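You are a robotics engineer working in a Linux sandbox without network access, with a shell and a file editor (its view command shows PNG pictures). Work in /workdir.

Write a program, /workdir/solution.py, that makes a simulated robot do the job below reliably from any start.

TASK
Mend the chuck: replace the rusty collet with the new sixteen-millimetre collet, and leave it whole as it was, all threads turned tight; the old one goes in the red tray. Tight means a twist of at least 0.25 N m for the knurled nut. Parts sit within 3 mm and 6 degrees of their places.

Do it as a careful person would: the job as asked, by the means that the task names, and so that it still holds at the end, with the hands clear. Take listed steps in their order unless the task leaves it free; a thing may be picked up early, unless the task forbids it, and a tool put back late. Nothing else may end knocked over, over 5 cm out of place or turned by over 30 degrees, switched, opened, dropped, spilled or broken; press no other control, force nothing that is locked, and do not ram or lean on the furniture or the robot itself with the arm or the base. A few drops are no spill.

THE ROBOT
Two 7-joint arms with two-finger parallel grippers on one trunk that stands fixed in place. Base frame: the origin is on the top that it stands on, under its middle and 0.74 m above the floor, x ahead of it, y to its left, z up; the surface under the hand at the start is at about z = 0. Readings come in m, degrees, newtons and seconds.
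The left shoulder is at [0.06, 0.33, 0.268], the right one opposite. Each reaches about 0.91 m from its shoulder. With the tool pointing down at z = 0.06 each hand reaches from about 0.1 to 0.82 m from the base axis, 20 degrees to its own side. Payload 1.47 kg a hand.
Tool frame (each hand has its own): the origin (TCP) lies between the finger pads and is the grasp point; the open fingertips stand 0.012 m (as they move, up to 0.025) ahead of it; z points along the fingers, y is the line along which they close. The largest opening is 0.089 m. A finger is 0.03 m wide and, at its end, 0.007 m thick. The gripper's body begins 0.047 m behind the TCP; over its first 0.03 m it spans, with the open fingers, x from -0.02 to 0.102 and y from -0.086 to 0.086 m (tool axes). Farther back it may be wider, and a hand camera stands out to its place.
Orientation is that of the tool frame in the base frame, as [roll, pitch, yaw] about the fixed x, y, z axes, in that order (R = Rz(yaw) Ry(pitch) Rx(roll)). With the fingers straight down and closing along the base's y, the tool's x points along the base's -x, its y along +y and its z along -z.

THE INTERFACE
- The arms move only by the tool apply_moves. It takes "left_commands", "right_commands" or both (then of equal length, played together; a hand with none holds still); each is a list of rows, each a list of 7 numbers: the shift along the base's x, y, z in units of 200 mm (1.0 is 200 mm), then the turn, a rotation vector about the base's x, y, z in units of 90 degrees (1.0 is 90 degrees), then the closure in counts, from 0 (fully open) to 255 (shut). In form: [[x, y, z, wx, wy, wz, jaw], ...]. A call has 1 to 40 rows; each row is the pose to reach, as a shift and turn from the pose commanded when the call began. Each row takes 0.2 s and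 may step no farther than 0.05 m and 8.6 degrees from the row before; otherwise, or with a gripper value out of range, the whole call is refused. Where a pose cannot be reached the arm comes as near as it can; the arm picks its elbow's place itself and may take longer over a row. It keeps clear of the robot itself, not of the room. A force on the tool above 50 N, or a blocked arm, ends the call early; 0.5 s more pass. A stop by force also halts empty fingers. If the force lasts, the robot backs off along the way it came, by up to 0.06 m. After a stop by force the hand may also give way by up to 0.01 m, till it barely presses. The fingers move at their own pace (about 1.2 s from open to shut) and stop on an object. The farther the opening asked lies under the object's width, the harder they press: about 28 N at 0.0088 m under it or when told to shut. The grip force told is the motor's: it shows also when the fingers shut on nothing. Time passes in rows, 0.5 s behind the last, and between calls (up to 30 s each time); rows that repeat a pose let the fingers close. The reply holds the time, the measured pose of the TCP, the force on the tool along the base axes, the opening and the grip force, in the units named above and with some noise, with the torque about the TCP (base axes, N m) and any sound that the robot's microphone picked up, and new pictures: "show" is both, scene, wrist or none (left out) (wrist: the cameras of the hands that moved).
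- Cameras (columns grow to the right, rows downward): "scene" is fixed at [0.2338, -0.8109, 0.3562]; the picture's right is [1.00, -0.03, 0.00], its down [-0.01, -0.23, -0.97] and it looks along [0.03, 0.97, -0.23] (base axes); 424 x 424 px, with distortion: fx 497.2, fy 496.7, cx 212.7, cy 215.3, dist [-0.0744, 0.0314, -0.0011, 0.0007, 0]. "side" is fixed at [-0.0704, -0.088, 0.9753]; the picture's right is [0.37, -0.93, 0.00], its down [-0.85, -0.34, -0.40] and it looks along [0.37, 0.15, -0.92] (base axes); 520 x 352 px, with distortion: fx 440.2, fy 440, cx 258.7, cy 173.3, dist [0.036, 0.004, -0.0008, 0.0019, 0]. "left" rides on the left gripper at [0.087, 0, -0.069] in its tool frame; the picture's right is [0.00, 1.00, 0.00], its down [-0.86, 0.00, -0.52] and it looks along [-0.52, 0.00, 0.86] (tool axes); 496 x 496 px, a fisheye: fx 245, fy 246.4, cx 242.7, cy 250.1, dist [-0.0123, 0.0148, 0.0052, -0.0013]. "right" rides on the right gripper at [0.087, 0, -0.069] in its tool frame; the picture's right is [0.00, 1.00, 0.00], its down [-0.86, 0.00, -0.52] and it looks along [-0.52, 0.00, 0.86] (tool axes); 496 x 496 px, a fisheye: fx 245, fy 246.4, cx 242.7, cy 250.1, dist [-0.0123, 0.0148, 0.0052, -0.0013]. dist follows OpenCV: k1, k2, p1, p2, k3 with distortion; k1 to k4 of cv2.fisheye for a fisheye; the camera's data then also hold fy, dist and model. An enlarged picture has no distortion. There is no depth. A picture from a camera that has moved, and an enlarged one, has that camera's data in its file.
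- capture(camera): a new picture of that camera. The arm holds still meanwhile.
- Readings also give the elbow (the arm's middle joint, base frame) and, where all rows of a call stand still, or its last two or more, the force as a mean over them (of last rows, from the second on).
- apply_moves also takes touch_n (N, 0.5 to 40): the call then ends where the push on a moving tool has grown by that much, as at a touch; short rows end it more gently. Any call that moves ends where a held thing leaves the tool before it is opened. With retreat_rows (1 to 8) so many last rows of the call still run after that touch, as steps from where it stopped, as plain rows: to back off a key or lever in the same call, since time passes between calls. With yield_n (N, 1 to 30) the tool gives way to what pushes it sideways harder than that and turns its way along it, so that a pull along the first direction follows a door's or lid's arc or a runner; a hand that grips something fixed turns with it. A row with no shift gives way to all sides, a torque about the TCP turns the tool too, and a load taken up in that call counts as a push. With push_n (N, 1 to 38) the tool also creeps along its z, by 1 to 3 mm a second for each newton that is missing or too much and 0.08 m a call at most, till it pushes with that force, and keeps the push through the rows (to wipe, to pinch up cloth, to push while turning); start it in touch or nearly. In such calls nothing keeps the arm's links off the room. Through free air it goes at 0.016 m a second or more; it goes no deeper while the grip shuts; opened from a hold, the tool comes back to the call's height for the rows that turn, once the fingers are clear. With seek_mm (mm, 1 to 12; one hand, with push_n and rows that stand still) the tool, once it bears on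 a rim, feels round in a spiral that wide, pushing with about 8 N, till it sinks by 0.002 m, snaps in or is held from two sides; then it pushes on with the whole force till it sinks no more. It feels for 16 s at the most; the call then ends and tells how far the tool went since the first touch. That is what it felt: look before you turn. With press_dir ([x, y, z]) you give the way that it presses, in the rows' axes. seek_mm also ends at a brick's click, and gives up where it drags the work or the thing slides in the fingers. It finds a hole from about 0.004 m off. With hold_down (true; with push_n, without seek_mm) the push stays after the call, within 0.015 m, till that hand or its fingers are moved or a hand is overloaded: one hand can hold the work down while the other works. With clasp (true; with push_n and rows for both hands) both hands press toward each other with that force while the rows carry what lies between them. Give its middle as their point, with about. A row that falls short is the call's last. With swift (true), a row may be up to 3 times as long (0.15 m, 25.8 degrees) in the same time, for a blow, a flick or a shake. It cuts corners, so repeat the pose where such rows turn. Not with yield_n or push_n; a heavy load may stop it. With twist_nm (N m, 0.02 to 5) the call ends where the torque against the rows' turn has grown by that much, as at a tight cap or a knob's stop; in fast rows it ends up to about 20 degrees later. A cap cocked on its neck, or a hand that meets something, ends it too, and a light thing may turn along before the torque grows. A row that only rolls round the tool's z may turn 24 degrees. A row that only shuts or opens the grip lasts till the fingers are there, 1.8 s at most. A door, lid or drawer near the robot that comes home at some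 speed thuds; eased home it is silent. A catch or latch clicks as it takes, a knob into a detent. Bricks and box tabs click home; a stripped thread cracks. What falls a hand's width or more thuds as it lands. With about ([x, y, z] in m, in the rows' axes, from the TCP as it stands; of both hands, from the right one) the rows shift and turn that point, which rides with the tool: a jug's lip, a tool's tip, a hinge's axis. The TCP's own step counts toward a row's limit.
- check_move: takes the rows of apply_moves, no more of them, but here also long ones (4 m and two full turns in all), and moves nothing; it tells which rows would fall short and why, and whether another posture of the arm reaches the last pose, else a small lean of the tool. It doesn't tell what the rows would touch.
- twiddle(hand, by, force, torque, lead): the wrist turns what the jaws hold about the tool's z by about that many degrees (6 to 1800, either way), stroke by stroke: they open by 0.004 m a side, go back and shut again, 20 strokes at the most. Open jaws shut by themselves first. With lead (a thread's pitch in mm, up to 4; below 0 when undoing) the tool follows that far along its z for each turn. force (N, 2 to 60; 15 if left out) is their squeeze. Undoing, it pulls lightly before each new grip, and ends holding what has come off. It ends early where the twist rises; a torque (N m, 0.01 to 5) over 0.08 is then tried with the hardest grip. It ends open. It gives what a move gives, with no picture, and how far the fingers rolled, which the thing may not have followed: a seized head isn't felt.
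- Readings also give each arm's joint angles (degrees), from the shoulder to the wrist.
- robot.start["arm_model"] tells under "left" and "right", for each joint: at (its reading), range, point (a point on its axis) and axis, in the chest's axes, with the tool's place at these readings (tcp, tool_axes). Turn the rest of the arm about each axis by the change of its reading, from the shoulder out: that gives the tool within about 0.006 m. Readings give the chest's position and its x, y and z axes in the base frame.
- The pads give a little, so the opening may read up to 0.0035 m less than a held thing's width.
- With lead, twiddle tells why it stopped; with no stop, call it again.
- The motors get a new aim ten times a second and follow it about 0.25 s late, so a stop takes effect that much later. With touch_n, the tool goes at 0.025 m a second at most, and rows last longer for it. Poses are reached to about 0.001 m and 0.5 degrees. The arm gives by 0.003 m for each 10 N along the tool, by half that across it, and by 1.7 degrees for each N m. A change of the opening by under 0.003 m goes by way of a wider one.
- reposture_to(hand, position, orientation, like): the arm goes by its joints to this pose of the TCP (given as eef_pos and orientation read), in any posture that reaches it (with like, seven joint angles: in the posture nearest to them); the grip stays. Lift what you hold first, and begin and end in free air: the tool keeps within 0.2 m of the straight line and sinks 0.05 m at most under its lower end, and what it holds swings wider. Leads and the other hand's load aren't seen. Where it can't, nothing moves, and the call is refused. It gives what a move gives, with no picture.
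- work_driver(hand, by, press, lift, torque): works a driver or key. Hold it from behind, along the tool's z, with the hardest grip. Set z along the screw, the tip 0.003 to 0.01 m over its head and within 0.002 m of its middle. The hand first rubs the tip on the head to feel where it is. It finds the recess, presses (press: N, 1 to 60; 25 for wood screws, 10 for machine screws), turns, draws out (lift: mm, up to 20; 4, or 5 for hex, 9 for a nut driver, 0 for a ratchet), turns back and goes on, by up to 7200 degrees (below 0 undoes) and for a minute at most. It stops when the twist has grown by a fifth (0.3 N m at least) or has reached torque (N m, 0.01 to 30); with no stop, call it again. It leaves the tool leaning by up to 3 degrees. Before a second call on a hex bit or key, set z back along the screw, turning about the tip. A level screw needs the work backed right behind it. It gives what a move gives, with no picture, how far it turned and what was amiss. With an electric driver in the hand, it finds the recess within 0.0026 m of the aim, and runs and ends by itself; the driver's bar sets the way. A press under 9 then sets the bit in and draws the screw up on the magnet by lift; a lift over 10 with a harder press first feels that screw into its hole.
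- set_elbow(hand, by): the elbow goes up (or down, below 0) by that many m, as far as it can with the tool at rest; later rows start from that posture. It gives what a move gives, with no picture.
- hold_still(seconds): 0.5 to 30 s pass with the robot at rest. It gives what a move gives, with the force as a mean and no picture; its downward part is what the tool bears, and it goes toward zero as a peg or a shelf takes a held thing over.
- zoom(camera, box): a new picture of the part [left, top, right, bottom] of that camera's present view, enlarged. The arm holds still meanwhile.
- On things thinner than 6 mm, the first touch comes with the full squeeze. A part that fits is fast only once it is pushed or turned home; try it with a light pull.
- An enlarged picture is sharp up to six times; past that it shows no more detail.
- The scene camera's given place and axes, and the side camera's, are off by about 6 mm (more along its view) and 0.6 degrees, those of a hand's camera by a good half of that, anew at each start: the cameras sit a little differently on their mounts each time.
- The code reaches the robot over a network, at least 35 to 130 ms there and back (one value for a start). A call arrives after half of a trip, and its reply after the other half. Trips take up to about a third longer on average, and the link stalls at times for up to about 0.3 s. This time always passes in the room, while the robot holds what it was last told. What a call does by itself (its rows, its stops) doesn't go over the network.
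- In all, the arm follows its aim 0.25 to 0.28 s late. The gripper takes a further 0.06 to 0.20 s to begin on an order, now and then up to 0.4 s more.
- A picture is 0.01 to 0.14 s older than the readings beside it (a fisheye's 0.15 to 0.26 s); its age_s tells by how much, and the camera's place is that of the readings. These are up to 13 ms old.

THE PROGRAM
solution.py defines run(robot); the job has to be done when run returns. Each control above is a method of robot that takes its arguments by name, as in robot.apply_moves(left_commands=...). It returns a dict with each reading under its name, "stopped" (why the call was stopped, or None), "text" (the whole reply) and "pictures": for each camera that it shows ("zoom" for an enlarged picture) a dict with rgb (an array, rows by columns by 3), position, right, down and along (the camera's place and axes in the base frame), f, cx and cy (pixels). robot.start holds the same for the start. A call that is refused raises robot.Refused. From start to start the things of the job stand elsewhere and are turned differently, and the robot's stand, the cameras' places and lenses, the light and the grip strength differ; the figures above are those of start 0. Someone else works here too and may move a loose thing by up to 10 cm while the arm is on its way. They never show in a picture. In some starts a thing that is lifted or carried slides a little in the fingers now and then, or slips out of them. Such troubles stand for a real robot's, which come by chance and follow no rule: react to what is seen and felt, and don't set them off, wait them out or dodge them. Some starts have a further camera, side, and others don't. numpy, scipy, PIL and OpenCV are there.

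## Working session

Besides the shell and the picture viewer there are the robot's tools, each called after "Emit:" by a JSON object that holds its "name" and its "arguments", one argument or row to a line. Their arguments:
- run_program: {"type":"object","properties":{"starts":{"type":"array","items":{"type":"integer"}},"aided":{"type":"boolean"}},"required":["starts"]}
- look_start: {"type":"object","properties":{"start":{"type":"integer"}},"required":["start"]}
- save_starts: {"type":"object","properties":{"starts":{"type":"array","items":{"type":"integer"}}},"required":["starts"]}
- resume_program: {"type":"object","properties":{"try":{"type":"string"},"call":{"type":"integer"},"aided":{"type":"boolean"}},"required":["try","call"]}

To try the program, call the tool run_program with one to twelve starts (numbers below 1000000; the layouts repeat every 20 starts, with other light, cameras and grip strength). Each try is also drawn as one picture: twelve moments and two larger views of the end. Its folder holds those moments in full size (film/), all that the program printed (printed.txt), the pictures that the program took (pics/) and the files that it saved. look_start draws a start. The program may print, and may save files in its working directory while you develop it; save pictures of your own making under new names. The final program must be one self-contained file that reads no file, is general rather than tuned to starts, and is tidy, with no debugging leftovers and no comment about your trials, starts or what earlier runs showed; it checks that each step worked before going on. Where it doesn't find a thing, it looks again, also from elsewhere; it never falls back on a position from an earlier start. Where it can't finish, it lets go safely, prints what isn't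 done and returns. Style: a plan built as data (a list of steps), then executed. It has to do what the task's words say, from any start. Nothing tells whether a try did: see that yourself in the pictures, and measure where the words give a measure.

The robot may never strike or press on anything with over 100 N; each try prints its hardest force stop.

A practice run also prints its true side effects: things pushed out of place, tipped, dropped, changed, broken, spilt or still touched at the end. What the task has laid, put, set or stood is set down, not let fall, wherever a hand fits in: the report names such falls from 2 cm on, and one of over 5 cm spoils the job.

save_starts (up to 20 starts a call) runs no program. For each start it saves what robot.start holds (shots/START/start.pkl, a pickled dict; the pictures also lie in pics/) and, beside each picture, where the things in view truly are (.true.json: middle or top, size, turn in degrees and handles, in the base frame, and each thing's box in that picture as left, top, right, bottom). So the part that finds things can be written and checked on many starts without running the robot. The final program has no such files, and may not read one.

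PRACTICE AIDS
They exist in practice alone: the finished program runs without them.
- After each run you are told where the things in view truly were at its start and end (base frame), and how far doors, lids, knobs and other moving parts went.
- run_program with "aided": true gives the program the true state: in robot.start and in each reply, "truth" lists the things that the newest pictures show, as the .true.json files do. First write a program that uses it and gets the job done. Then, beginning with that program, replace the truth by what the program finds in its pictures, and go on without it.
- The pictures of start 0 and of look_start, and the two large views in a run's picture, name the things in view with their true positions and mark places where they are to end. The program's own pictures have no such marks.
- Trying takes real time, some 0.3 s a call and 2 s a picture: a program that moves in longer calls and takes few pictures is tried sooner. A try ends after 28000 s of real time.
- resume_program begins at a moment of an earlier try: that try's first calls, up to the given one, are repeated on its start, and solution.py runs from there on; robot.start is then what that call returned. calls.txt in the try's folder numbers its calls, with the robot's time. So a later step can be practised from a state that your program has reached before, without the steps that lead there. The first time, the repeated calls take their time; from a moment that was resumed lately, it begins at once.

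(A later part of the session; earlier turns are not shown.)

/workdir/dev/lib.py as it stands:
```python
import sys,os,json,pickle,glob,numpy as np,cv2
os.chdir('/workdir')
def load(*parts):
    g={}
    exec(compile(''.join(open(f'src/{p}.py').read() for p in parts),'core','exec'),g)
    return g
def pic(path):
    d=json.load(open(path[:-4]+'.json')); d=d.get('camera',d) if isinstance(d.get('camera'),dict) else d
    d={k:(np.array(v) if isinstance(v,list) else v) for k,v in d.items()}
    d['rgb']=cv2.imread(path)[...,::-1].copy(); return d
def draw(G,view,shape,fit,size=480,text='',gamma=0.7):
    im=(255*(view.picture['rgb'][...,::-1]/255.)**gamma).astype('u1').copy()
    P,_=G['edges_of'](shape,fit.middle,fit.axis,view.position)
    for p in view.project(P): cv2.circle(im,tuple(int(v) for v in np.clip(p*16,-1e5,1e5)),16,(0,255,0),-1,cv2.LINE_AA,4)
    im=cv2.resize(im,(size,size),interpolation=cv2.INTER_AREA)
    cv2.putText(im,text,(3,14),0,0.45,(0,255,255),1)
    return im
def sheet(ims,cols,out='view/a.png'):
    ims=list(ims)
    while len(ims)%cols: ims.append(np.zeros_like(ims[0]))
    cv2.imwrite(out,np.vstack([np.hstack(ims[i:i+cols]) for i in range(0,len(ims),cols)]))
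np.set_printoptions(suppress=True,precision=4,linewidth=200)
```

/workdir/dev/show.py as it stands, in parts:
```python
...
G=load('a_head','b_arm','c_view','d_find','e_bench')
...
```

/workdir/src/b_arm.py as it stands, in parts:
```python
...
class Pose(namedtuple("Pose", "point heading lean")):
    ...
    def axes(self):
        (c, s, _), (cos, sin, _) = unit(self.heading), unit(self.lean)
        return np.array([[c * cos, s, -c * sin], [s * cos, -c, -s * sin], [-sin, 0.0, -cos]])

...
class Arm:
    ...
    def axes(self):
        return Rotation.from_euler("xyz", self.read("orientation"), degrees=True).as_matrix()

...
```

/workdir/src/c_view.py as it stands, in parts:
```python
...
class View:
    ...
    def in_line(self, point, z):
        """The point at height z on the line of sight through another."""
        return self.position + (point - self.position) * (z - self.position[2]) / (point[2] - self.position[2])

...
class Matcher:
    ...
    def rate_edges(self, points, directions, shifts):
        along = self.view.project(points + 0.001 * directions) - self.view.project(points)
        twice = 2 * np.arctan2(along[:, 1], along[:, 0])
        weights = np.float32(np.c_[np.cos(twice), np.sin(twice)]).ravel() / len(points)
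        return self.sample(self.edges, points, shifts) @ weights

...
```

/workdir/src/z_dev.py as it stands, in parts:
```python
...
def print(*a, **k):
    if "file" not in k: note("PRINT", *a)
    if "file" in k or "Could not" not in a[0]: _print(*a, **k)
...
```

View /workdir/runs/046_start94/film.png

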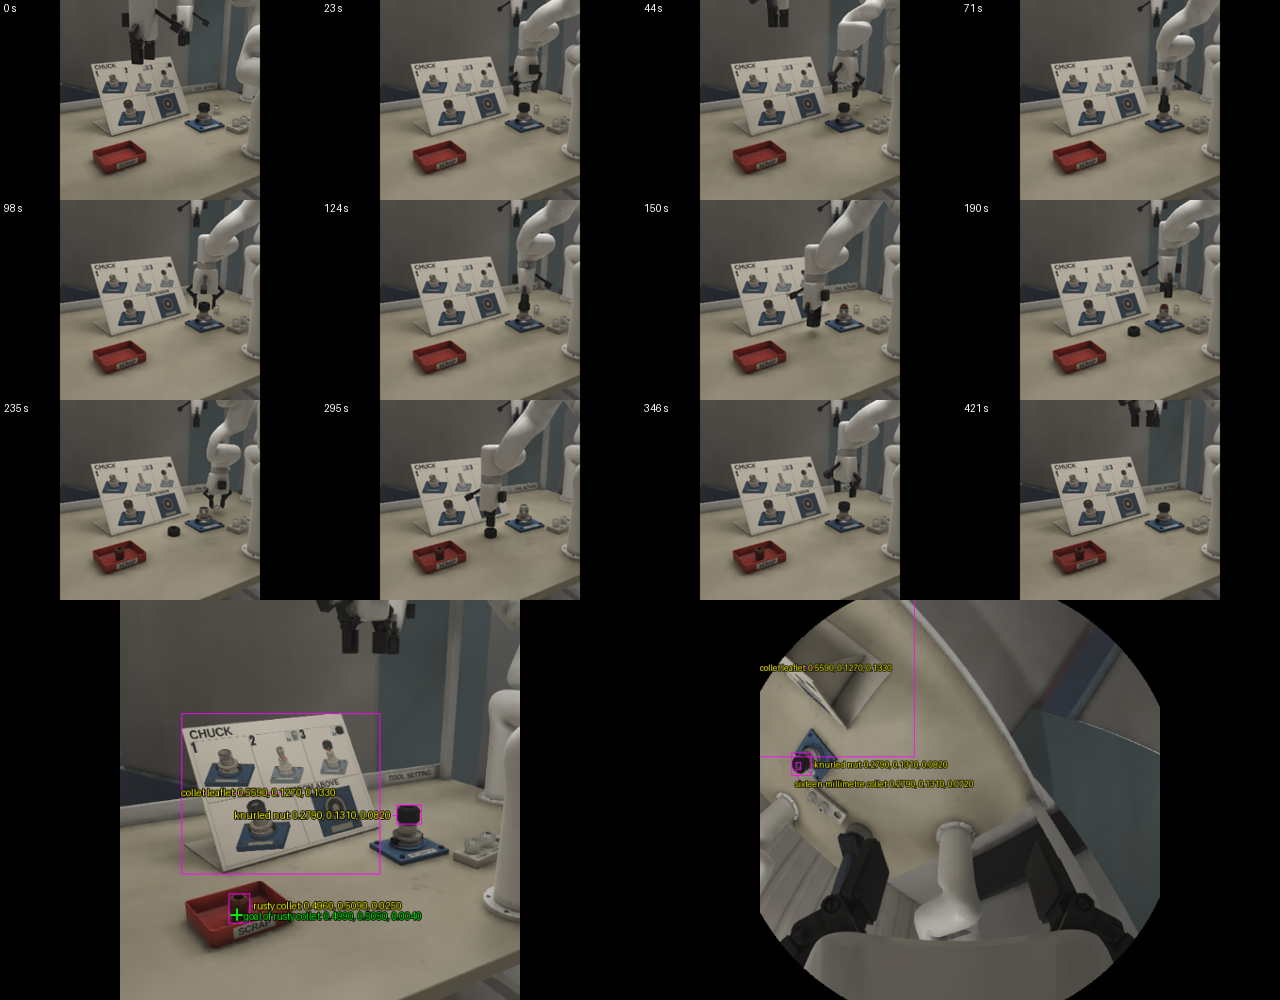

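Emit:
{"name": "run_program", "arguments": {
  "starts": [102,103,104,105,106,107,108,109,111,114,117,119]
}}

```text
start 102: the program ran to its end; ended at 355 s after 197 calls; force stops 0; side effects: none; picture: runs/047_start102/film.png
truly, at the start (base frame, m): sixteen-millimetre collet middle [0.372, -0.211, 0.021], turned -146.0 degrees; knurled nut middle [0.305, -0.11, 0.083], turned -90.0 degrees; rusty collet middle [0.305, -0.11, 0.072], turned -90.0 degrees; red tray top [0.305, 0.182, 0.004], turned -105.0 degrees; four-millimetre collet middle [0.271, -0.266, 0.029], turned -103.0 degrees; collet leaflet middle [0.604, -0.133, 0.133], turned -104.0 degrees; ten-millimetre collet middle [0.259, -0.319, 0.029], turned -86.0 degrees; collet block middle [0.255, -0.318, 0.01], turned -103.0 degrees; scrap tray middle [0.305, 0.182, 0.016], turned -105.0 degrees
truly, at the end (base frame, m): sixteen-millimetre collet middle [0.306, -0.11, 0.072], turned -124.0 degrees; knurled nut middle [0.305, -0.11, 0.082], turned 38.0 degrees; rusty collet middle [0.303, 0.183, 0.025], turned -68.0 degrees; red tray top [0.305, 0.182, 0.004], turned -105.0 degrees; four-millimetre collet middle [0.271, -0.266, 0.029], turned -103.0 degrees; collet leaflet middle [0.604, -0.133, 0.133], turned -104.0 degrees; ten-millimetre collet middle [0.259, -0.319, 0.029], turned -86.0 degrees; scrap tray middle [0.305, 0.182, 0.016], turned -105.0 degrees; collet block middle [0.255, -0.318, 0.01], turned -103.0 degrees
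Could not put the nut on its thread: the right arm was stopped: stopped in row 7 (right hand): the held thing left the tool; the commanded pose is now the measured one.
The nut is turned tight with 0.40 N m.
The chuck is mended.

start 103: the program ran to its end; ended at 325 s after 181 calls; force stops 0; side effects: none; picture: runs/047_start103/film.png
truly, at the start (base frame, m): sixteen-millimetre collet middle [0.37, -0.264, 0.021], turned 97.0 degrees; knurled nut middle [0.305, -0.11, 0.083], turned -90.0 degrees; rusty collet middle [0.305, -0.11, 0.072], turned -90.0 degrees; red tray top [0.291, 0.152, 0.004], turned -113.0 degrees; collet leaflet middle [0.583, 0.03, 0.133], turned -79.0 degrees; ten-millimetre collet middle [0.206, -0.293, 0.029], turned -55.0 degrees; scrap tray middle [0.291, 0.152, 0.016], turned -113.0 degrees; four-millimetre collet middle [0.189, -0.242, 0.029], turned -72.0 degrees; collet block middle [0.202, -0.294, 0.01], turned -72.0 degrees
truly, at the end (base frame, m): sixteen-millimetre collet middle [0.305, -0.11, 0.072], turned 128.0 degrees; knurled nut middle [0.305, -0.11, 0.082], turned 25.0 degrees; rusty collet middle [0.29, 0.157, 0.025], turned -70.0 degrees; red tray top [0.291, 0.152, 0.004], turned -113.0 degrees; four-millimetre collet middle [0.189, -0.242, 0.029], turned -72.0 degrees; ten-millimetre collet middle [0.206, -0.293, 0.029], turned -55.0 degrees; scrap tray middle [0.291, 0.152, 0.016], turned -113.0 degrees; collet leaflet middle [0.583, 0.03, 0.133], turned -79.0 degrees
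The nut is turned tight with 0.72 N m.
The chuck is mended.

start 104: the program ran to its end; ended at 380 s after 209 calls; force stops 1, the hardest at 50 N; side effects: none; picture: runs/047_start104/film.png
truly, at the start (base frame, m): sixteen-millimetre collet middle [0.197, -0.4, 0.021], turned 55.0 degrees; knurled nut middle [0.305, -0.11, 0.083], turned -90.0 degrees; rusty collet middle [0.305, -0.11, 0.072], turned -90.0 degrees; red tray top [0.198, 0.15, 0.004], turned -104.0 degrees; collet leaflet middle [0.566, -0.047, 0.133], turned -91.0 degrees; four-millimetre collet middle [0.417, -0.218, 0.029], turned -90.0 degrees; ten-millimetre collet middle [0.417, -0.272, 0.029], turned -73.0 degrees; collet block middle [0.413, -0.272, 0.01], turned -90.0 degrees; scrap tray middle [0.198, 0.15, 0.016], turned -104.0 degrees
truly, at the end (base frame, m): sixteen-millimetre collet middle [0.305, -0.111, 0.072], turned 119.0 degrees; knurled nut middle [0.305, -0.11, 0.082], turned -55.0 degrees; rusty collet middle [0.195, 0.153, 0.025], turned -59.0 degrees; red tray top [0.198, 0.15, 0.004], turned -104.0 degrees; four-millimetre collet middle [0.417, -0.218, 0.029], turned -90.0 degrees; ten-millimetre collet middle [0.417, -0.272, 0.029], turned -73.0 degrees; collet block middle [0.413, -0.272, 0.01], turned -90.0 degrees; collet leaflet middle [0.566, -0.047, 0.133], turned -91.0 degrees
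Could not unscrew the nut and set it aside: the right arm was stopped: stopped in row 3 (right hand): the force on the tool passed its limit at 50 N (the readings are from after the stop); the commanded pose is now the measured one.
The nut is turned tight with 0.47 N m.
The chuck is mended.

start 105: the program ran to its end; ended at 358 s after 192 calls; force stops 0; side effects: none; picture: runs/047_start105/film.png
truly, at the start (base frame, m): sixteen-millimetre collet middle [0.372, -0.219, 0.021], turned -20.0 degrees; knurled nut middle [0.305, -0.11, 0.083], turned -90.0 degrees; rusty collet middle [0.305, -0.11, 0.072], turned -90.0 degrees; red tray top [0.324, 0.296, 0.004], turned -84.0 degrees; collet leaflet middle [0.596, -0.022, 0.133], turned -84.0 degrees; scrap tray middle [0.324, 0.296, 0.016], turned -84.0 degrees; ten-millimetre collet middle [0.197, -0.257, 0.029], turned -63.0 degrees; four-millimetre collet middle [0.188, -0.204, 0.029], turned -80.0 degrees; collet block middle [0.193, -0.258, 0.01], turned -80.0 degrees
truly, at the end (base frame, m): sixteen-millimetre collet middle [0.306, -0.109, 0.072], turned 1.0 degrees; knurled nut middle [0.305, -0.11, 0.082], turned -21.0 degrees; rusty collet middle [0.326, 0.284, 0.025], turned -40.0 degrees; red tray top [0.324, 0.296, 0.004], turned -84.0 degrees; scrap tray middle [0.324, 0.296, 0.016], turned -84.0 degrees; ten-millimetre collet middle [0.197, -0.257, 0.029], turned -63.0 degrees; four-millimetre collet middle [0.188, -0.204, 0.029], turned -80.0 degrees; collet leaflet middle [0.596, -0.022, 0.133], turned -84.0 degrees; collet block middle [0.193, -0.258, 0.01], turned -80.0 degrees
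The nut is turned tight with 0.54 N m.
The chuck is mended.

start 106: the program ran to its end; ended at 330 s after 183 calls; force stops 0; side effects: none; picture: runs/047_start106/film.png
truly, at the start (base frame, m): sixteen-millimetre collet middle [0.161, -0.137, 0.021], turned -47.0 degrees; knurled nut middle [0.305, -0.11, 0.083], turned -90.0 degrees; rusty collet middle [0.305, -0.11, 0.072], turned -90.0 degrees; red tray top [0.199, 0.216, 0.004], turned -64.0 degrees; ten-millimetre collet middle [0.393, -0.317, 0.029], turned -43.0 degrees; four-millimetre collet middle [0.366, -0.27, 0.029], turned -60.0 degrees; collet block middle [0.389, -0.319, 0.01], turned -60.0 degrees; collet leaflet middle [0.534, 0.082, 0.133], turned -75.0 degrees; scrap tray middle [0.199, 0.216, 0.016], turned -64.0 degrees
truly, at the end (base frame, m): sixteen-millimetre collet middle [0.305, -0.109, 0.072], turned -63.0 degrees; knurled nut middle [0.305, -0.11, 0.082], turned 8.0 degrees; rusty collet middle [0.197, 0.219, 0.025], turned -131.0 degrees; red tray top [0.199, 0.216, 0.004], turned -64.0 degrees; four-millimetre collet middle [0.366, -0.27, 0.029], turned -60.0 degrees; collet leaflet middle [0.534, 0.082, 0.133], turned -75.0 degrees; ten-millimetre collet middle [0.393, -0.317, 0.029], turned -43.0 degrees; collet block middle [0.389, -0.319, 0.01], turned -60.0 degrees; scrap tray middle [0.199, 0.216, 0.016], turned -64.0 degrees
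The nut is turned tight with 0.41 N m.
The chuck is mended.

start 107: the program ran to its end; ended at 365 s after 204 calls; force stops 0; side effects: none; picture: runs/047_start107/film.png
truly, at the start (base frame, m): sixteen-millimetre collet middle [0.26, -0.06, 0.021], turned 82.0 degrees; knurled nut middle [0.255, -0.16, 0.083], turned -90.0 degrees; rusty collet middle [0.255, -0.16, 0.072], turned -90.0 degrees; red tray top [0.221, 0.242, 0.004], turned -54.0 degrees; collet leaflet middle [0.518, -0.013, 0.133], turned -95.0 degrees; four-millimetre collet middle [0.294, -0.299, 0.029], turned -103.0 degrees; ten-millimetre collet middle [0.282, -0.352, 0.029], turned -86.0 degrees; collet block middle [0.279, -0.351, 0.01], turned -103.0 degrees; scrap tray middle [0.221, 0.242, 0.016], turned -54.0 degrees
truly, at the end (base frame, m): sixteen-millimetre collet middle [0.255, -0.16, 0.072], turned 47.0 degrees; knurled nut middle [0.255, -0.16, 0.082], turned 73.0 degrees; rusty collet middle [0.219, 0.248, 0.025], turned -133.0 degrees; red tray top [0.221, 0.242, 0.004], turned -54.0 degrees; four-millimetre collet middle [0.294, -0.299, 0.029], turned -103.0 degrees; collet leaflet middle [0.518, -0.013, 0.133], turned -95.0 degrees; ten-millimetre collet middle [0.282, -0.352, 0.029], turned -86.0 degrees; scrap tray middle [0.221, 0.242, 0.016], turned -54.0 degrees; collet block middle [0.279, -0.351, 0.01], turned -103.0 degrees
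The nut is turned tight with 0.49 N m.
The chuck is mended.

start 108: the program ran to its end; ended at 374 s after 203 calls; force stops 0; side effects: none; picture: runs/047_start108/film.png
truly, at the start (base frame, m): sixteen-millimetre collet middle [0.049, -0.209, 0.021], turned 44.0 degrees; knurled nut middle [0.209, 0.06, 0.083], turned -135.0 degrees; rusty collet middle [0.209, 0.06, 0.072], turned -135.0 degrees; red tray top [0.378, 0.389, 0.004], turned -130.0 degrees; collet leaflet middle [0.522, 0.037, 0.133], turned -125.0 degrees; scrap tray middle [0.378, 0.389, 0.016], turned -130.0 degrees; four-millimetre collet middle [0.192, -0.065, 0.029], turned -110.0 degrees; ten-millimetre collet middle [0.173, -0.116, 0.029], turned -93.0 degrees; collet block middle [0.169, -0.114, 0.01], turned -110.0 degrees
truly, at the end (base frame, m): sixteen-millimetre collet middle [0.208, 0.06, 0.072], turned 31.0 degrees; knurled nut middle [0.209, 0.06, 0.082], turned -67.0 degrees; rusty collet middle [0.379, 0.393, 0.025], turned -63.0 degrees; red tray top [0.379, 0.389, 0.004], turned -130.0 degrees; collet leaflet middle [0.522, 0.037, 0.133], turned -125.0 degrees; four-millimetre collet middle [0.192, -0.065, 0.029], turned -110.0 degrees
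The nut is turned tight with 0.49 N m.
The chuck is mended.

start 109: the program ran to its end; ended at 338 s after 176 calls; force stops 0; side effects: none; picture: runs/047_start109/film.png
truly, at the start (base frame, m): sixteen-millimetre collet middle [0.242, -0.295, 0.021], turned -84.0 degrees; knurled nut middle [0.255, -0.01, 0.083], turned -90.0 degrees; rusty collet middle [0.255, -0.01, 0.072], turned -90.0 degrees; red tray top [0.356, 0.336, 0.004], turned -58.0 degrees; four-millimetre collet middle [0.371, -0.139, 0.029], turned -116.0 degrees; ten-millimetre collet middle [0.347, -0.187, 0.029], turned -99.0 degrees; collet leaflet middle [0.555, -0.034, 0.133], turned -85.0 degrees; collet block middle [0.344, -0.186, 0.01], turned -116.0 degrees; scrap tray middle [0.356, 0.336, 0.016], turned -58.0 degrees
truly, at the end (base frame, m): sixteen-millimetre collet middle [0.254, -0.01, 0.072], turned -37.0 degrees; knurled nut middle [0.255, -0.01, 0.082], turned 69.0 degrees; rusty collet middle [0.356, 0.339, 0.025], turned -28.0 degrees; red tray top [0.356, 0.336, 0.004], turned -58.0 degrees; four-millimetre collet middle [0.371, -0.139, 0.029], turned -116.0 degrees; ten-millimetre collet middle [0.347, -0.187, 0.029], turned -99.0 degrees; collet block middle [0.344, -0.186, 0.01], turned -116.0 degrees; collet leaflet middle [0.555, -0.034, 0.133], turned -85.0 degrees; scrap tray middle [0.356, 0.336, 0.016], turned -58.0 degrees
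The nut is turned tight with 0.48 N m.
The chuck is mended.

start 111: the program ran to its end; ended at 1337 s after 757 calls; force stops 0; side effects: none; picture: runs/047_start111/film.png
truly, at the start (base frame, m): sixteen-millimetre collet middle [0.173, -0.483, 0.021], turned -90.0 degrees; knurled nut middle [0.205, -0.16, 0.083], turned -90.0 degrees; rusty collet middle [0.205, -0.16, 0.072], turned -90.0 degrees; red tray top [0.175, 0.23, 0.004], turned -93.0 degrees; collet leaflet middle [0.471, -0.189, 0.133], turned -85.0 degrees; four-millimetre collet middle [0.301, -0.29, 0.029], turned -106.0 degrees
truly, at the end (base frame, m): sixteen-millimetre collet middle [0.393, 0.296, 0.015], turned -121.0 degrees; knurled nut middle [0.247, -0.003, 0.025], turned -43.0 degrees; rusty collet middle [0.173, 0.233, 0.025], turned -56.0 degrees; red tray top [0.175, 0.23, 0.004], turned -93.0 degrees; collet leaflet middle [0.471, -0.189, 0.133], turned -85.0 degrees; four-millimetre collet middle [0.301, -0.29, 0.029], turned -106.0 degrees; ten-millimetre collet middle [0.286, -0.342, 0.029], turned -89.0 degrees; collet block middle [0.282, -0.341, 0.01], turned -106.0 degrees
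Could not unscrew the nut and set it aside: the left arm was stopped: stopped in row 13 (left hand): the held thing left the tool; the commanded pose is now the measured one.
Could not seat the new collet in the chuck: the right arm was stopped: stopped in row 7 (right hand): the held thing left the tool; the commanded pose is now the measured one.
Could not seat the new collet in the chuck: the new collet is no longer where it was.
Could not seat the new collet in the chuck: the new collet is no longer where it was.
Could not seat the new collet in the chuck: the new collet is no longer where it was.
Could not seat the new collet in the chuck: the new collet is no longer where it was.
Could not seat the new collet in the chuck: the new collet is no longer where it was.
Could not seat the new collet in the chuck: no hand gets at the new collet.
Could not seat the new collet in the chuck: the new collet is no longer where it was.
Could not seat the new collet in the chuck: the right arm was stopped: stopped in row 16 (right hand): the held thing left the tool; the commanded pose is now the measured one.
Could not seat the new collet in the chuck: the left arm was stopped: stopped in row 15 (left hand): the arm was blocked (forearm on something outside); the commanded pose is now the measured one.
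Could not seat the new collet in the chuck: the new collet is no longer where it was.
Could not seat the new collet in the chuck: the left arm was stopped: stopped in row 13 (left hand): the held thing left the tool; the commanded pose is now the measured one.
Not done: seat the new collet in the chuck; put the nut on its thread; turn the nut tight; take the hands clear.

start 114: the program ran to its end; ended at 353 s after 187 calls; force stops 0; side effects: none; picture: runs/047_start114/film.png
truly, at the start (base frame, m): sixteen-millimetre collet middle [0.235, -0.031, 0.021], turned 66.0 degrees; knurled nut middle [0.279, 0.131, 0.083], turned -135.0 degrees; rusty collet middle [0.279, 0.131, 0.072], turned -135.0 degrees; red tray top [0.499, 0.505, 0.004], turned -129.0 degrees; scrap tray middle [0.499, 0.505, 0.016], turned -129.0 degrees; collet leaflet middle [0.559, 0.127, 0.133], turned -126.0 degrees; four-millimetre collet middle [0.144, 0.157, 0.029], turned -125.0 degrees; ten-millimetre collet middle [0.113, 0.113, 0.029], turned -108.0 degrees
truly, at the end (base frame, m): sixteen-millimetre collet middle [0.279, 0.13, 0.072], turned 156.0 degrees; knurled nut middle [0.279, 0.131, 0.082], turned -16.0 degrees; rusty collet middle [0.501, 0.508, 0.025], turned -71.0 degrees; red tray top [0.499, 0.505, 0.004], turned -129.0 degrees; collet leaflet middle [0.559, 0.127, 0.133], turned -126.0 degrees
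Could not seat the new collet in the chuck: the new collet is no longer where it was.
The nut is turned tight with 0.34 N m.
The chuck is mended.

start 117: the program ran to its end; ended at 351 s after 198 calls; force stops 0; side effects: none; picture: runs/047_start117/film.png
truly, at the start (base frame, m): sixteen-millimetre collet middle [0.204, -0.44, 0.021], turned -83.0 degrees; knurled nut middle [0.205, -0.11, 0.083], turned -90.0 degrees; rusty collet middle [0.205, -0.11, 0.072], turned -90.0 degrees; red tray top [0.276, 0.225, 0.004], turned -106.0 degrees; collet leaflet middle [0.502, -0.05, 0.133], turned -86.0 degrees; scrap tray middle [0.276, 0.225, 0.016], turned -106.0 degrees
truly, at the end (base frame, m): sixteen-millimetre collet middle [0.205, -0.11, 0.072], turned 11.0 degrees; knurled nut middle [0.205, -0.11, 0.082], turned 22.0 degrees; rusty collet middle [0.274, 0.231, 0.025], turned -78.0 degrees; red tray top [0.276, 0.225, 0.004], turned -106.0 degrees; collet leaflet middle [0.502, -0.05, 0.133], turned -86.0 degrees; scrap tray middle [0.276, 0.225, 0.016], turned -106.0 degrees; four-millimetre collet middle [0.188, -0.235, 0.029], turned -88.0 degrees; ten-millimetre collet middle [0.19, -0.289, 0.029], turned -71.0 degrees
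The nut is turned tight with 0.47 N m.
The chuck is mended.

start 119: the program ran to its end; ended at 488 s after 264 calls; force stops 0; side effects: none; picture: runs/047_start119/film.png
truly, at the start (base frame, m): sixteen-millimetre collet middle [0.048, -0.211, 0.021], turned -17.0 degrees; knurled nut middle [0.205, -0.01, 0.083], turned -90.0 degrees; rusty collet middle [0.205, -0.01, 0.072], turned -90.0 degrees; red tray top [0.323, 0.347, 0.004], turned -100.0 degrees; collet leaflet middle [0.499, 0.024, 0.133], turned -76.0 degrees; four-millimetre collet middle [0.273, -0.179, 0.029], turned -76.0 degrees; ten-millimetre collet middle [0.286, -0.232, 0.029], turned -59.0 degrees; collet block middle [0.282, -0.233, 0.01], turned -76.0 degrees; scrap tray middle [0.323, 0.347, 0.016], turned -100.0 degrees
truly, at the end (base frame, m): sixteen-millimetre collet middle [0.205, -0.01, 0.072], turned 144.0 degrees; knurled nut middle [0.205, -0.01, 0.082], turned -31.0 degrees; rusty collet middle [0.319, 0.351, 0.025], turned -14.0 degrees; red tray top [0.323, 0.347, 0.004], turned -100.0 degrees; four-millimetre collet middle [0.273, -0.179, 0.029], turned -76.0 degrees; collet leaflet middle [0.499, 0.024, 0.133], turned -76.0 degrees; ten-millimetre collet middle [0.286, -0.232, 0.029], turned -59.0 degrees; scrap tray middle [0.323, 0.347, 0.016], turned -100.0 degrees; collet block middle [0.282, -0.233, 0.01], turned -76.0 degrees
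Could not unscrew the nut and set it aside: the right arm was stopped: stopped in row 3 (right hand): the held thing left the tool; the commanded pose is now the measured one.
Could not seat the new collet in the chuck: the fingers closed to 0.000 m, not on the new collet.
Could not seat the new collet in the chuck: the right arm was stopped: stopped in row 9 (right hand): the held thing left the tool; the commanded pose is now the measured one.
The nut is turned tight with 0.50 N m.
The chuck is mended.
```

```bash
cd /workdir; cp solution.py old/final_047.py; ls runs/047_start111/film; wc -l runs/047_start111/calls.txt; ls runs/047_start111/pics | wc -l; ls runs/047_start104/film; awk '$2>=60 && $2<=200' runs/047_start104/calls.txt | tr '\n' ';' | sed 's/ s apply_moves//g'
```

```text
00_0s.png
01_49s.png
02_86s.png
03_145s.png
04_205s.png
05_332s.png
06_455s.png
07_663s.png
08_780s.png
09_965s.png
10_1129s.png
11_1337s.png
757 runs/047_start111/calls.txt
936
00_0s.png
01_27s.png
02_45s.png
03_68s.png
04_89s.png
05_115s.png
06_140s.png
07_179s.png
08_213s.png
09_266s.png
10_314s.png
11_380s.png
31 62.8;32 62.9 s zoom;33 68.5;34 69.5;35 72.4;36 73.4;37 75.1;38 78.1;39 79.7;40 83.0;41 84.0;42 85.9;43 88.9;44 90.1;45 93.3;46 94.3;47 95.2;48 97.2;49 100.2;50 101.8;51 105.0;52 106.9;53 109.9;54 111.0;55 112.2;56 115.2;57 117.1;58 120.1;59 121.5;60 123.1;61 124.2;62 125.2;63 126.4;64 127.8;65 129.9;66 129.9 s zoom;67 135.6;68 140.0;69 141.0;70 144.0;71 145.0;72 146.9;73 148.3;74 150.0;75 152.2;76 153.6 s set_elbow;77 158.5;78 159.9;79 159.9 s zoom;80 161.3;81 163.5;82 165.1;83 166.3;84 167.7;85 170.3;86 170.3 s zoom;87 173.3;88 173.3 s zoom;89 178.7;90 180.2;91 180.2 s zoom;92 182.8;93 185.7;94 186.7;95 188.1;96 189.5;97 190.7;98 194.9;99 194.9 s zoom;100 195.8 s capture;101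 196.9;102 198.8;
```

View /workdir/runs/047_start111/film.png

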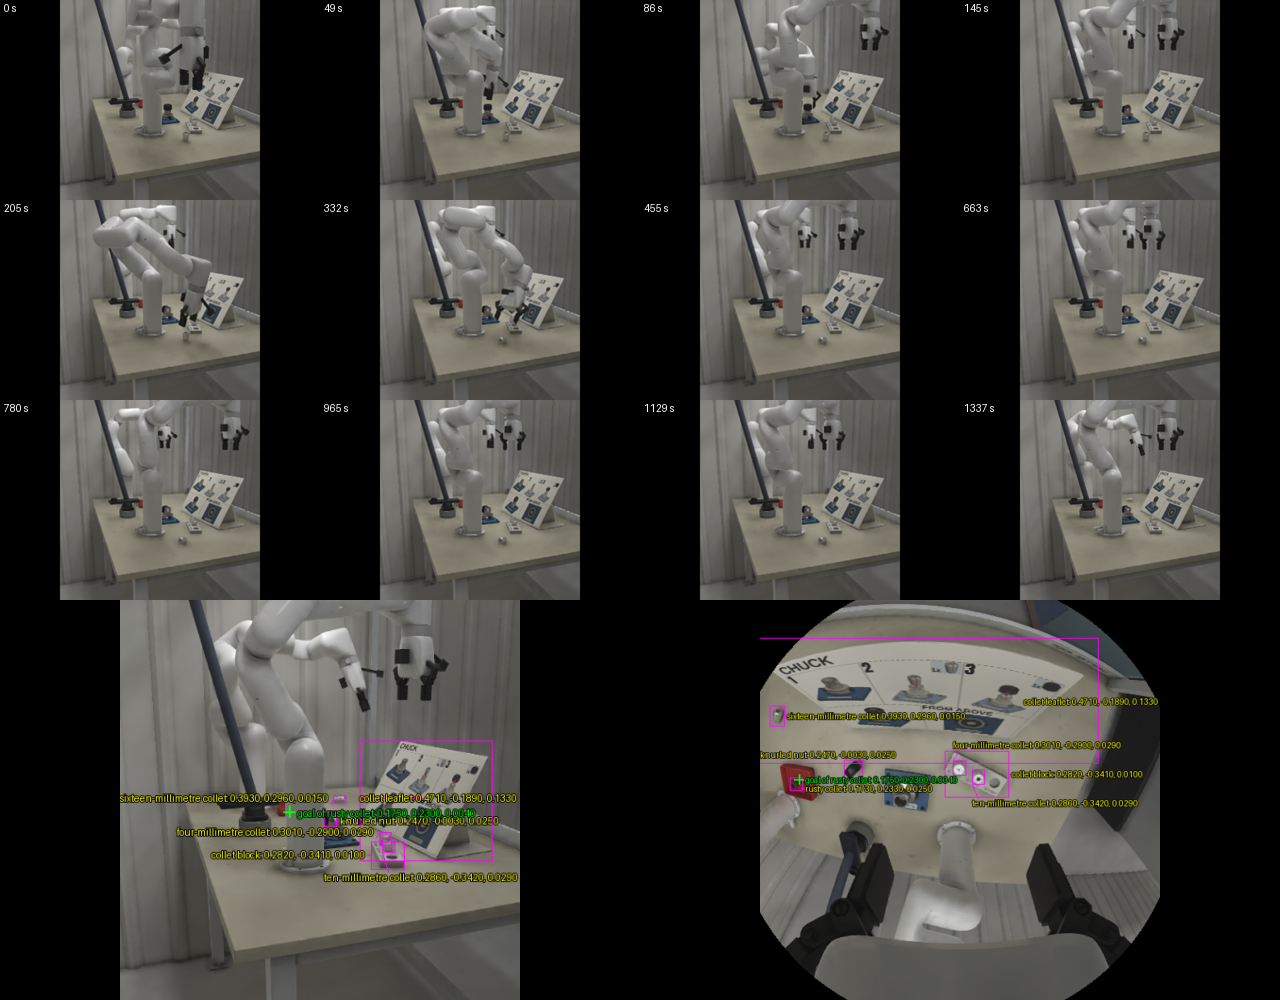

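View /workdir/runs/047_start104/film.png

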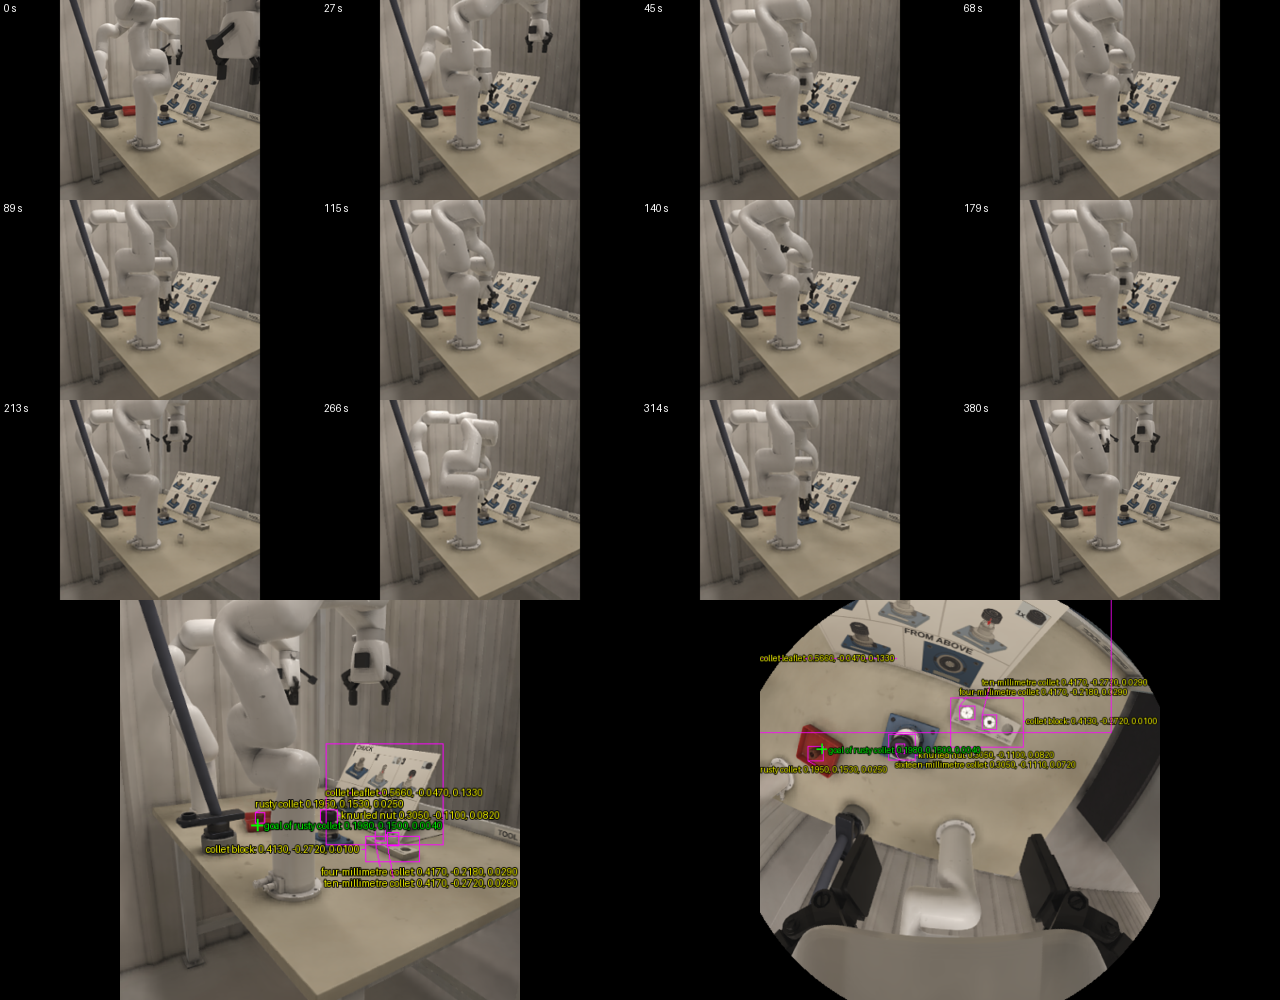

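```bash
cd /workdir; ls -ld --time-style=full-iso runs/047_*/film.png | awk '{print $7,$9}' | cut -c1-8,19-; awk '$2>=195 && $2<=345' runs/047_start111/calls.txt | tr '\n' ';' | sed 's/ s apply_moves//g; s/ s / /g'; echo; ls runs/047_start111/pics | grep json | sed -n '18,70p' | tr '\n' ' '; cat runs/047_start111/pics/$(ls runs/047_start111/pics | grep zoom.json | head -1); cat dev/show.py
```

```text
00:00:00 runs/047_start102/film.png
00:00:00 runs/047_start103/film.png
00:00:00 runs/047_start104/film.png
00:00:00 runs/047_start105/film.png
00:00:00 runs/047_start106/film.png
00:00:00 runs/047_start107/film.png
00:00:00 runs/047_start108/film.png
00:00:00 runs/047_start109/film.png
00:00:00 runs/047_start111/film.png
00:00:00 runs/047_start114/film.png
00:00:00 runs/047_start117/film.png
00:00:00 runs/047_start119/film.png
107 196.8 set_elbow;108 198.6;109 198.7 capture;110 199.3 zoom;111 204.9;112 205.0 zoom;113 207.3;114 210.3;115 211.3;116 212.6;117 214.0;118 215.1;119 216.4 set_elbow;120 218.5;121 219.7;122 221.0;123 224.5;124 224.6 capture;125 225.3 zoom;126 226.3 zoom;127 235.8;128 240.7;129 245.3;130 245.3 zoom;131 247.7 zoom;132 252.3;133 253.6;134 255.7;135 256.8 set_elbow;136 261.7;137 266.1;138 266.1 capture;139 266.8 zoom;140 269.2 zoom;141 270.1 zoom;142 271.0 zoom;143 271.7 zoom;144 272.4 zoom;145 274.1 zoom;146 275.6 zoom;147 277.7 zoom;148 280.2 zoom;149 282.7 zoom;150 286.7;151 288.2;152 288.2 capture;153 289.1 zoom;154 291.0 zoom;155 292.9 zoom;156 293.6 zoom;157 294.2 zoom;158 294.8 zoom;159 297.0 zoom;160 297.9 zoom;161 298.8 zoom;162 299.4 zoom;163 301.2 zoom;164 305.4;165 305.4 capture;166 305.9 zoom;167 314.9;168 319.9;169 323.6;170 323.7 zoom;171 325.3 zoom;172 328.8;173 330.2;174 332.2;175 333.2 set_elbow;176 338.1;177 342.4;178 342.5 capture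;179 343.1 zoom;180 344.9 zoom;
042_zoom.json 043_zoom.json 048_zoom.json 098_left.json 099_zoom.json 105_zoom.json 107_zoom.json 109_zoom.json 121_zoom.json 122_left.json 131_left.json 132_zoom.json 136_right.json 137_zoom.json 140_zoom.json 153_right.json 154_zoom.json 155_zoom.json 160_zoom.json 161_zoom.json 170_right.json 171_zoom.json 172_zoom.json 173_zoom.json 174_zoom.json 175_zoom.json 176_zoom.json 177_zoom.json 178_zoom.json 179_zoom.json 180_zoom.json 182_zoom.json 185_left.json 186_zoom.json 187_zoom.json 188_zoom.json 189_zoom.json 190_zoom.json 191_zoom.json 192_zoom.json 194_zoom.json 195_zoom.json 196_zoom.json 197_zoom.json 199_right.json 200_zoom.json 205_zoom.json 206_zoom.json 214_right.json 215_zoom.json 216_zoom.json 217_zoom.json 218_zoom.json {"position": [0.42, -0.1219, 0.4889], "right": [0.4994, -0.8663, 0.0004], "down": [-0.7441, -0.4287, 0.5125], "along": [-0.4439, -0.2562, -0.8587], "f": 1379.6, "cx": 488.6, "cy": 347.5, "age_s": 0.183}import sys; sys.path.insert(0,'/workdir/dev')
from lib import *
G=load('a_head','b_arm','c_view','d_find','e_bench')
PARTS={'nut':G['NUT'],'new collet':G['NEW_COLLET'],'rusty collet':G['OLD_COLLET']}
TRUE={"nut": "knurled nut", "new collet": "sixteen-millimetre collet", "rusty collet": "rusty collet"}
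def log(run):
    out=[]
    with open(f'runs/{run}/log.pkl','rb') as f:
        while True:
            try: out.append(pickle.load(f))
            except EOFError: return out
def entry(run,t): return min(log(run),key=lambda e:abs(e['time']-t))
def view_of(e):
    v=G['View'](e['pic']); v.position=e['position']; return v
def im(e,fit=None,size=400):
    fit=fit or G['Place'](*e['fit'])
    return draw(G,view_of(e),PARTS[e['name']],fit,size,f"{e['time']} {e['tag']} {e['name']} {fit.score:.2f}")
if __name__=='__main__':
    ims=[]
    for a in sys.argv[1:]:
        if '_' in a: L=log(a)
        else: 
            t=float(a); best=min(abs(e['time']-t) for e in L)
            ims+=[im(e) for e in L if abs(e['time']-t)==best]
    sheet(ims,min(len(ims),4))
```

```bash
cd /workdir; python3 - <<'E'
from PIL import Image, ImageDraw
import glob,os
d='runs/047_start111/pics/'
names=['136_right','137_zoom','140_zoom','153_right','154_zoom','155_zoom','160_zoom','161_zoom','170_right','171_zoom','172_zoom','173_zoom']
W=330
c=Image.new('RGB',(W*4,W*3))
for i,n in enumerate(names):
    im=Image.open(d+n+'.png').convert('RGB').resize((W,W)); ImageDraw.Draw(im).text((4,4),n,fill=(255,255,0)); c.paste(im,(i%4*W,i//4*W))
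c.save('view/s111.png')
E
cat dev/lib.py; sed -n 125,138p src/d_find.py
```

```text
import sys,os,json,pickle,glob,numpy as np,cv2
os.chdir('/workdir')
def load(*parts):
    g={}
    exec(compile(''.join(open(f'src/{p}.py').read() for p in parts),'core','exec'),g)
    return g
def pic(path):
    d=json.load(open(path[:-4]+'.json')); d=d.get('camera',d) if isinstance(d.get('camera'),dict) else d
    d={k:(np.array(v) if isinstance(v,list) else v) for k,v in d.items()}
    d['rgb']=cv2.imread(path)[...,::-1].copy(); return d
def draw(G,view,shape,fit,size=480,text='',gamma=0.7):
    im=(255*(view.picture['rgb'][...,::-1]/255.)**gamma).astype('u1').copy()
    P,_=G['edges_of'](shape,fit.middle,fit.axis,view.position)
    for p in view.project(P): cv2.circle(im,tuple(int(v) for v in np.clip(p*16,-1e5,1e5)),16,(0,255,0),-1,cv2.LINE_AA,4)
    im=cv2.resize(im,(size,size),interpolation=cv2.INTER_AREA)
    cv2.putText(im,text,(3,14),0,0.45,(0,255,255),1)
    return im
def sheet(ims,cols,out='view/a.png'):
    ims=list(ims)
    while len(ims)%cols: ims.append(np.zeros_like(ims[0]))
    cv2.imwrite(out,np.vstack([np.hstack(ims[i:i+cols]) for i in range(0,len(ims),cols)]))
np.set_printoptions(suppress=True,precision=4,linewidth=200)
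    clearness = ring_mean(plan_of(views, quality, z), 0.0, radius) * (1 - 0.8 * around)
    return peaks(ON_TABLE * clearness / (1 + (np.linalg.norm(GRID - level(near), axis=-1) / 0.4) ** 2), 0.15)


def find_changes(before, view):
    """Places where a thing as small as a part has come or gone between two pictures from one pose."""
    def detail(picture):
        plan = picture.sample(picture.tone, GRID + 0.015 * UP)
        return cv2.GaussianBlur(plan, (0, 0), 1) - cv2.GaussianBlur(plan, (0, 0), 15)

    old, new, square = detail(before), detail(view), np.ones((3, 3))
    changed = ramp(np.maximum(new - cv2.dilate(old, square), cv2.erode(old, square) - new).max(2), 0.03, 0.1)
    changed *= view.sample(view.open, GRID + 0.015 * UP)
    return peaks(ON_TABLE * (ring_mean(changed, 0.0, 0.018) - 1.5 * ring_mean(changed, 0.04, 0.06)), 0.15)
```

View /workdir/view/s111.png

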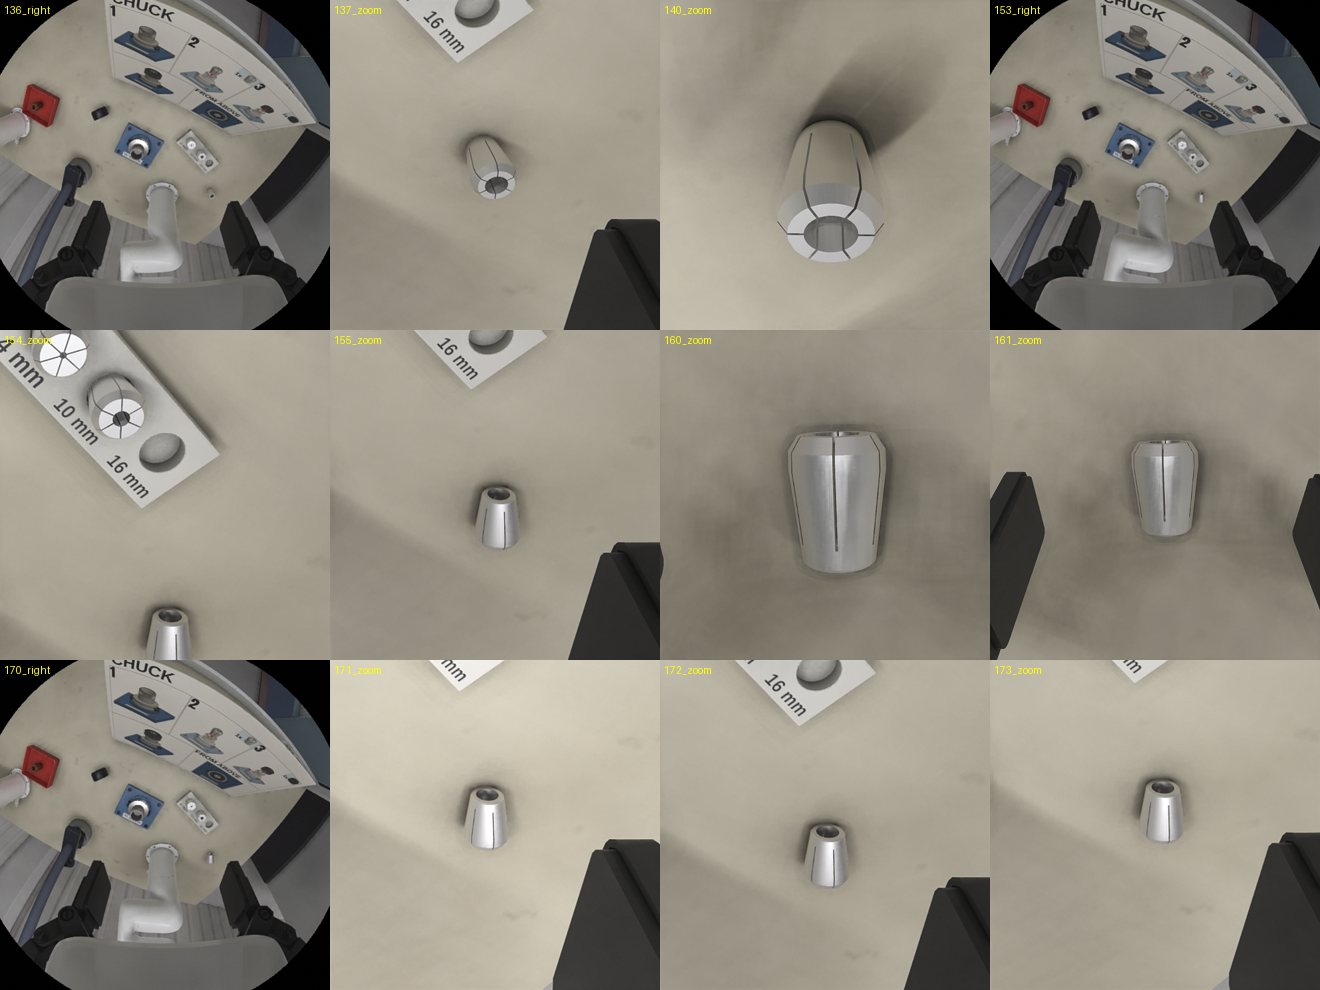

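```bash
cd /workdir; cat > /tmp/t111.py <<'E'
import sys; sys.path.insert(0,'/workdir/dev')
from show import *
d='runs/047_start111/pics/'
ov=G['Overview'](pic(sorted(glob.glob(d+'*_right.png'))[1])); white=ov.white
ims=[]
P=G['NEW_COLLET']
for f in sorted(glob.glob(d+'*_zoom.png')):
    n=int(os.path.basename(f).split('_')[0])
    if n<150: continue
    p=pic(f)
    if p['position'][2]>0.25 and n not in (155,171,172,173,200): continue
    v=G['View'](p)
    ray=v.axes[2]+v.axes[0]*(p['rgb'].shape[1]/2-p['cx'])/p['f']+v.axes[1]*(p['rgb'].shape[0]/2-p['cy'])/p['f']
    pt=v.in_line(v.position+ray,0.016)
    fit=G['fit_resting'](v,P,pt,{0.0},0.024)
    m=v.matchers[-1]; z=np.zeros((1,3))
    e=m.rate_edges(*G['edges_of'](P,fit.middle,fit.axis,v.position),z)[0]
    fr=G['fit_freely'](v,P,fit)
    print(n,p['position'].round(2),fit.middle.round(3),fit.axis.round(2),round(fit.score,2),'edge',round(float(e),2),'free',round(fr.score,2),(1e3*(fr.middle-fit.middle)).round(1),'rusty',G['is_rusty'](v,fit,white))
    ims.append(draw(G,v,P,fit,300,f'{n} {fit.score:.2f}'))
sheet(ims[:24],6)
E
python3 /tmp/t111.py
```

```text
155 [ 0.42 -0.12  0.49] [ 0.145 -0.508  0.014] [-0.82 -0.56  0.12] 0.98 edge 0.44 free 0.97 [-3.4 -4.9 -6.2] rusty False
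160 [ 0.14 -0.5   0.18] [ 0.147 -0.491  0.014] [-0.83 -0.54  0.12] 0.77 edge 0.11 free 0.85 [-0.5  0.5  2.6] rusty False
161 [ 0.14 -0.5   0.18] [ 0.147 -0.491  0.014] [-0.83 -0.54  0.12] 0.77 edge 0.11 free 0.82 [ 0.2 -0.4  2.1] rusty False
171 [ 0.42 -0.12  0.49] [ 0.145 -0.508  0.014] [-0.82 -0.56  0.12] 0.94 edge 0.43 free 0.93 [-1.8 -2.8 -3.6] rusty False
172 [ 0.42 -0.12  0.49] [ 0.146 -0.507  0.014] [-0.82 -0.56  0.12] 0.92 edge 0.33 free 0.96 [-5.2 -6.6 -7.1] rusty False
173 [ 0.42 -0.12  0.49] [ 0.145 -0.507  0.014] [-0.82 -0.56  0.12] 1.0 edge 0.44 free 0.99 [-2.3 -3.6 -4.9] rusty False
200 [ 0.48 -0.33  0.49] [ 0.143 -0.505  0.014] [-0.81 -0.57  0.12] 1.02 edge 0.49 free 1.05 [3.7 2.1 1.4] rusty False
205 [ 0.14 -0.51  0.18] [ 0.148 -0.492  0.014] [-0.83 -0.54  0.12] 0.85 edge 0.13 free 0.91 [-0.4  0.1  2.5] rusty False
206 [ 0.14 -0.51  0.18] [ 0.147 -0.491  0.014] [-0.83 -0.54  0.12] 0.78 edge 0.09 free 0.82 [ 0.1  2.3 -0.3] rusty False
301 [ 0.28 -0.24  0.08] [ 0.28  -0.383  0.021] [ 0.  0. -1.] 0.58 edge 0.06 free 0.75 [1.9 5.4 3.1] rusty False
302 [ 0.28 -0.24  0.08] [ 0.27  -0.373  0.014] [-0.99 -0.12  0.12] 0.41 edge 0.16 free 0.64 [ -1.4 -11.   -6.8] rusty False
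395 [ 0.14 -0.51  0.18] [ 0.148 -0.491  0.014] [-0.84 -0.53  0.12] 0.81 edge 0.1 free 0.83 [1.3 0.2 4.5] rusty False
396 [ 0.14 -0.51  0.18] [ 0.147 -0.49   0.014] [-0.83 -0.54  0.12] 0.74 edge 0.1 free 0.82 [ 2.3 -1.   4.8] rusty False
489 [ 0.37 -0.31  0.16] [ 0.309 -0.297  0.014] [-0.82  0.56  0.12] 0.6 edge 0.11 free 0.65 [-2.4  3.9 -7.1] rusty False
490 [ 0.37 -0.31  0.16] [ 0.293 -0.281  0.014] [-0.24  0.96  0.12] 0.54 edge 0.33 free 0.62 [ 2.5 -0.5  6.4] rusty False
584 [ 0.23 -0.24  0.22] [ 0.195 -0.123  0.014] [-0.99  0.12  0.12] 0.35 edge 0.3 free 0.41 [ 0.7 -2.4  9.7] rusty False
675 [0.37 0.08 0.11] [0.255 0.004 0.014] [-0.73  0.68  0.12] 0.45 edge 0.24 free 0.46 [1.3 0.8 1.6] rusty False
676 [0.37 0.08 0.11] [0.253 0.002 0.014] [-0.73  0.68  0.12] 0.46 edge 0.35 free 0.49 [-15.4 -14.8 -12.9] rusty False
766 [ 0.14 -0.51  0.18] [ 0.148 -0.491  0.014] [-0.83 -0.54  0.12] 0.8 edge 0.12 free 0.9 [-0.1 -0.4  2.6] rusty False
795 [0.5  0.21 0.17] [0.509 0.181 0.014] [-0.99 -0.02  0.12] 0.03 edge 0.03 free 0.04 [ -1.5   1.4 -15.8] rusty False
796 [0.5  0.21 0.17] [0.492 0.184 0.014] [-0.56 -0.82  0.12] 0.09 edge 0.09 free 0.17 [ -1.5   1.6 -15.9] rusty False
806 [0.49 0.28 0.17] [0.501 0.217 0.02 ] [ 0.  0. -1.] 1.19 edge 0.45 free 1.21 [ 0.2 -0.1  0.2] rusty False
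```

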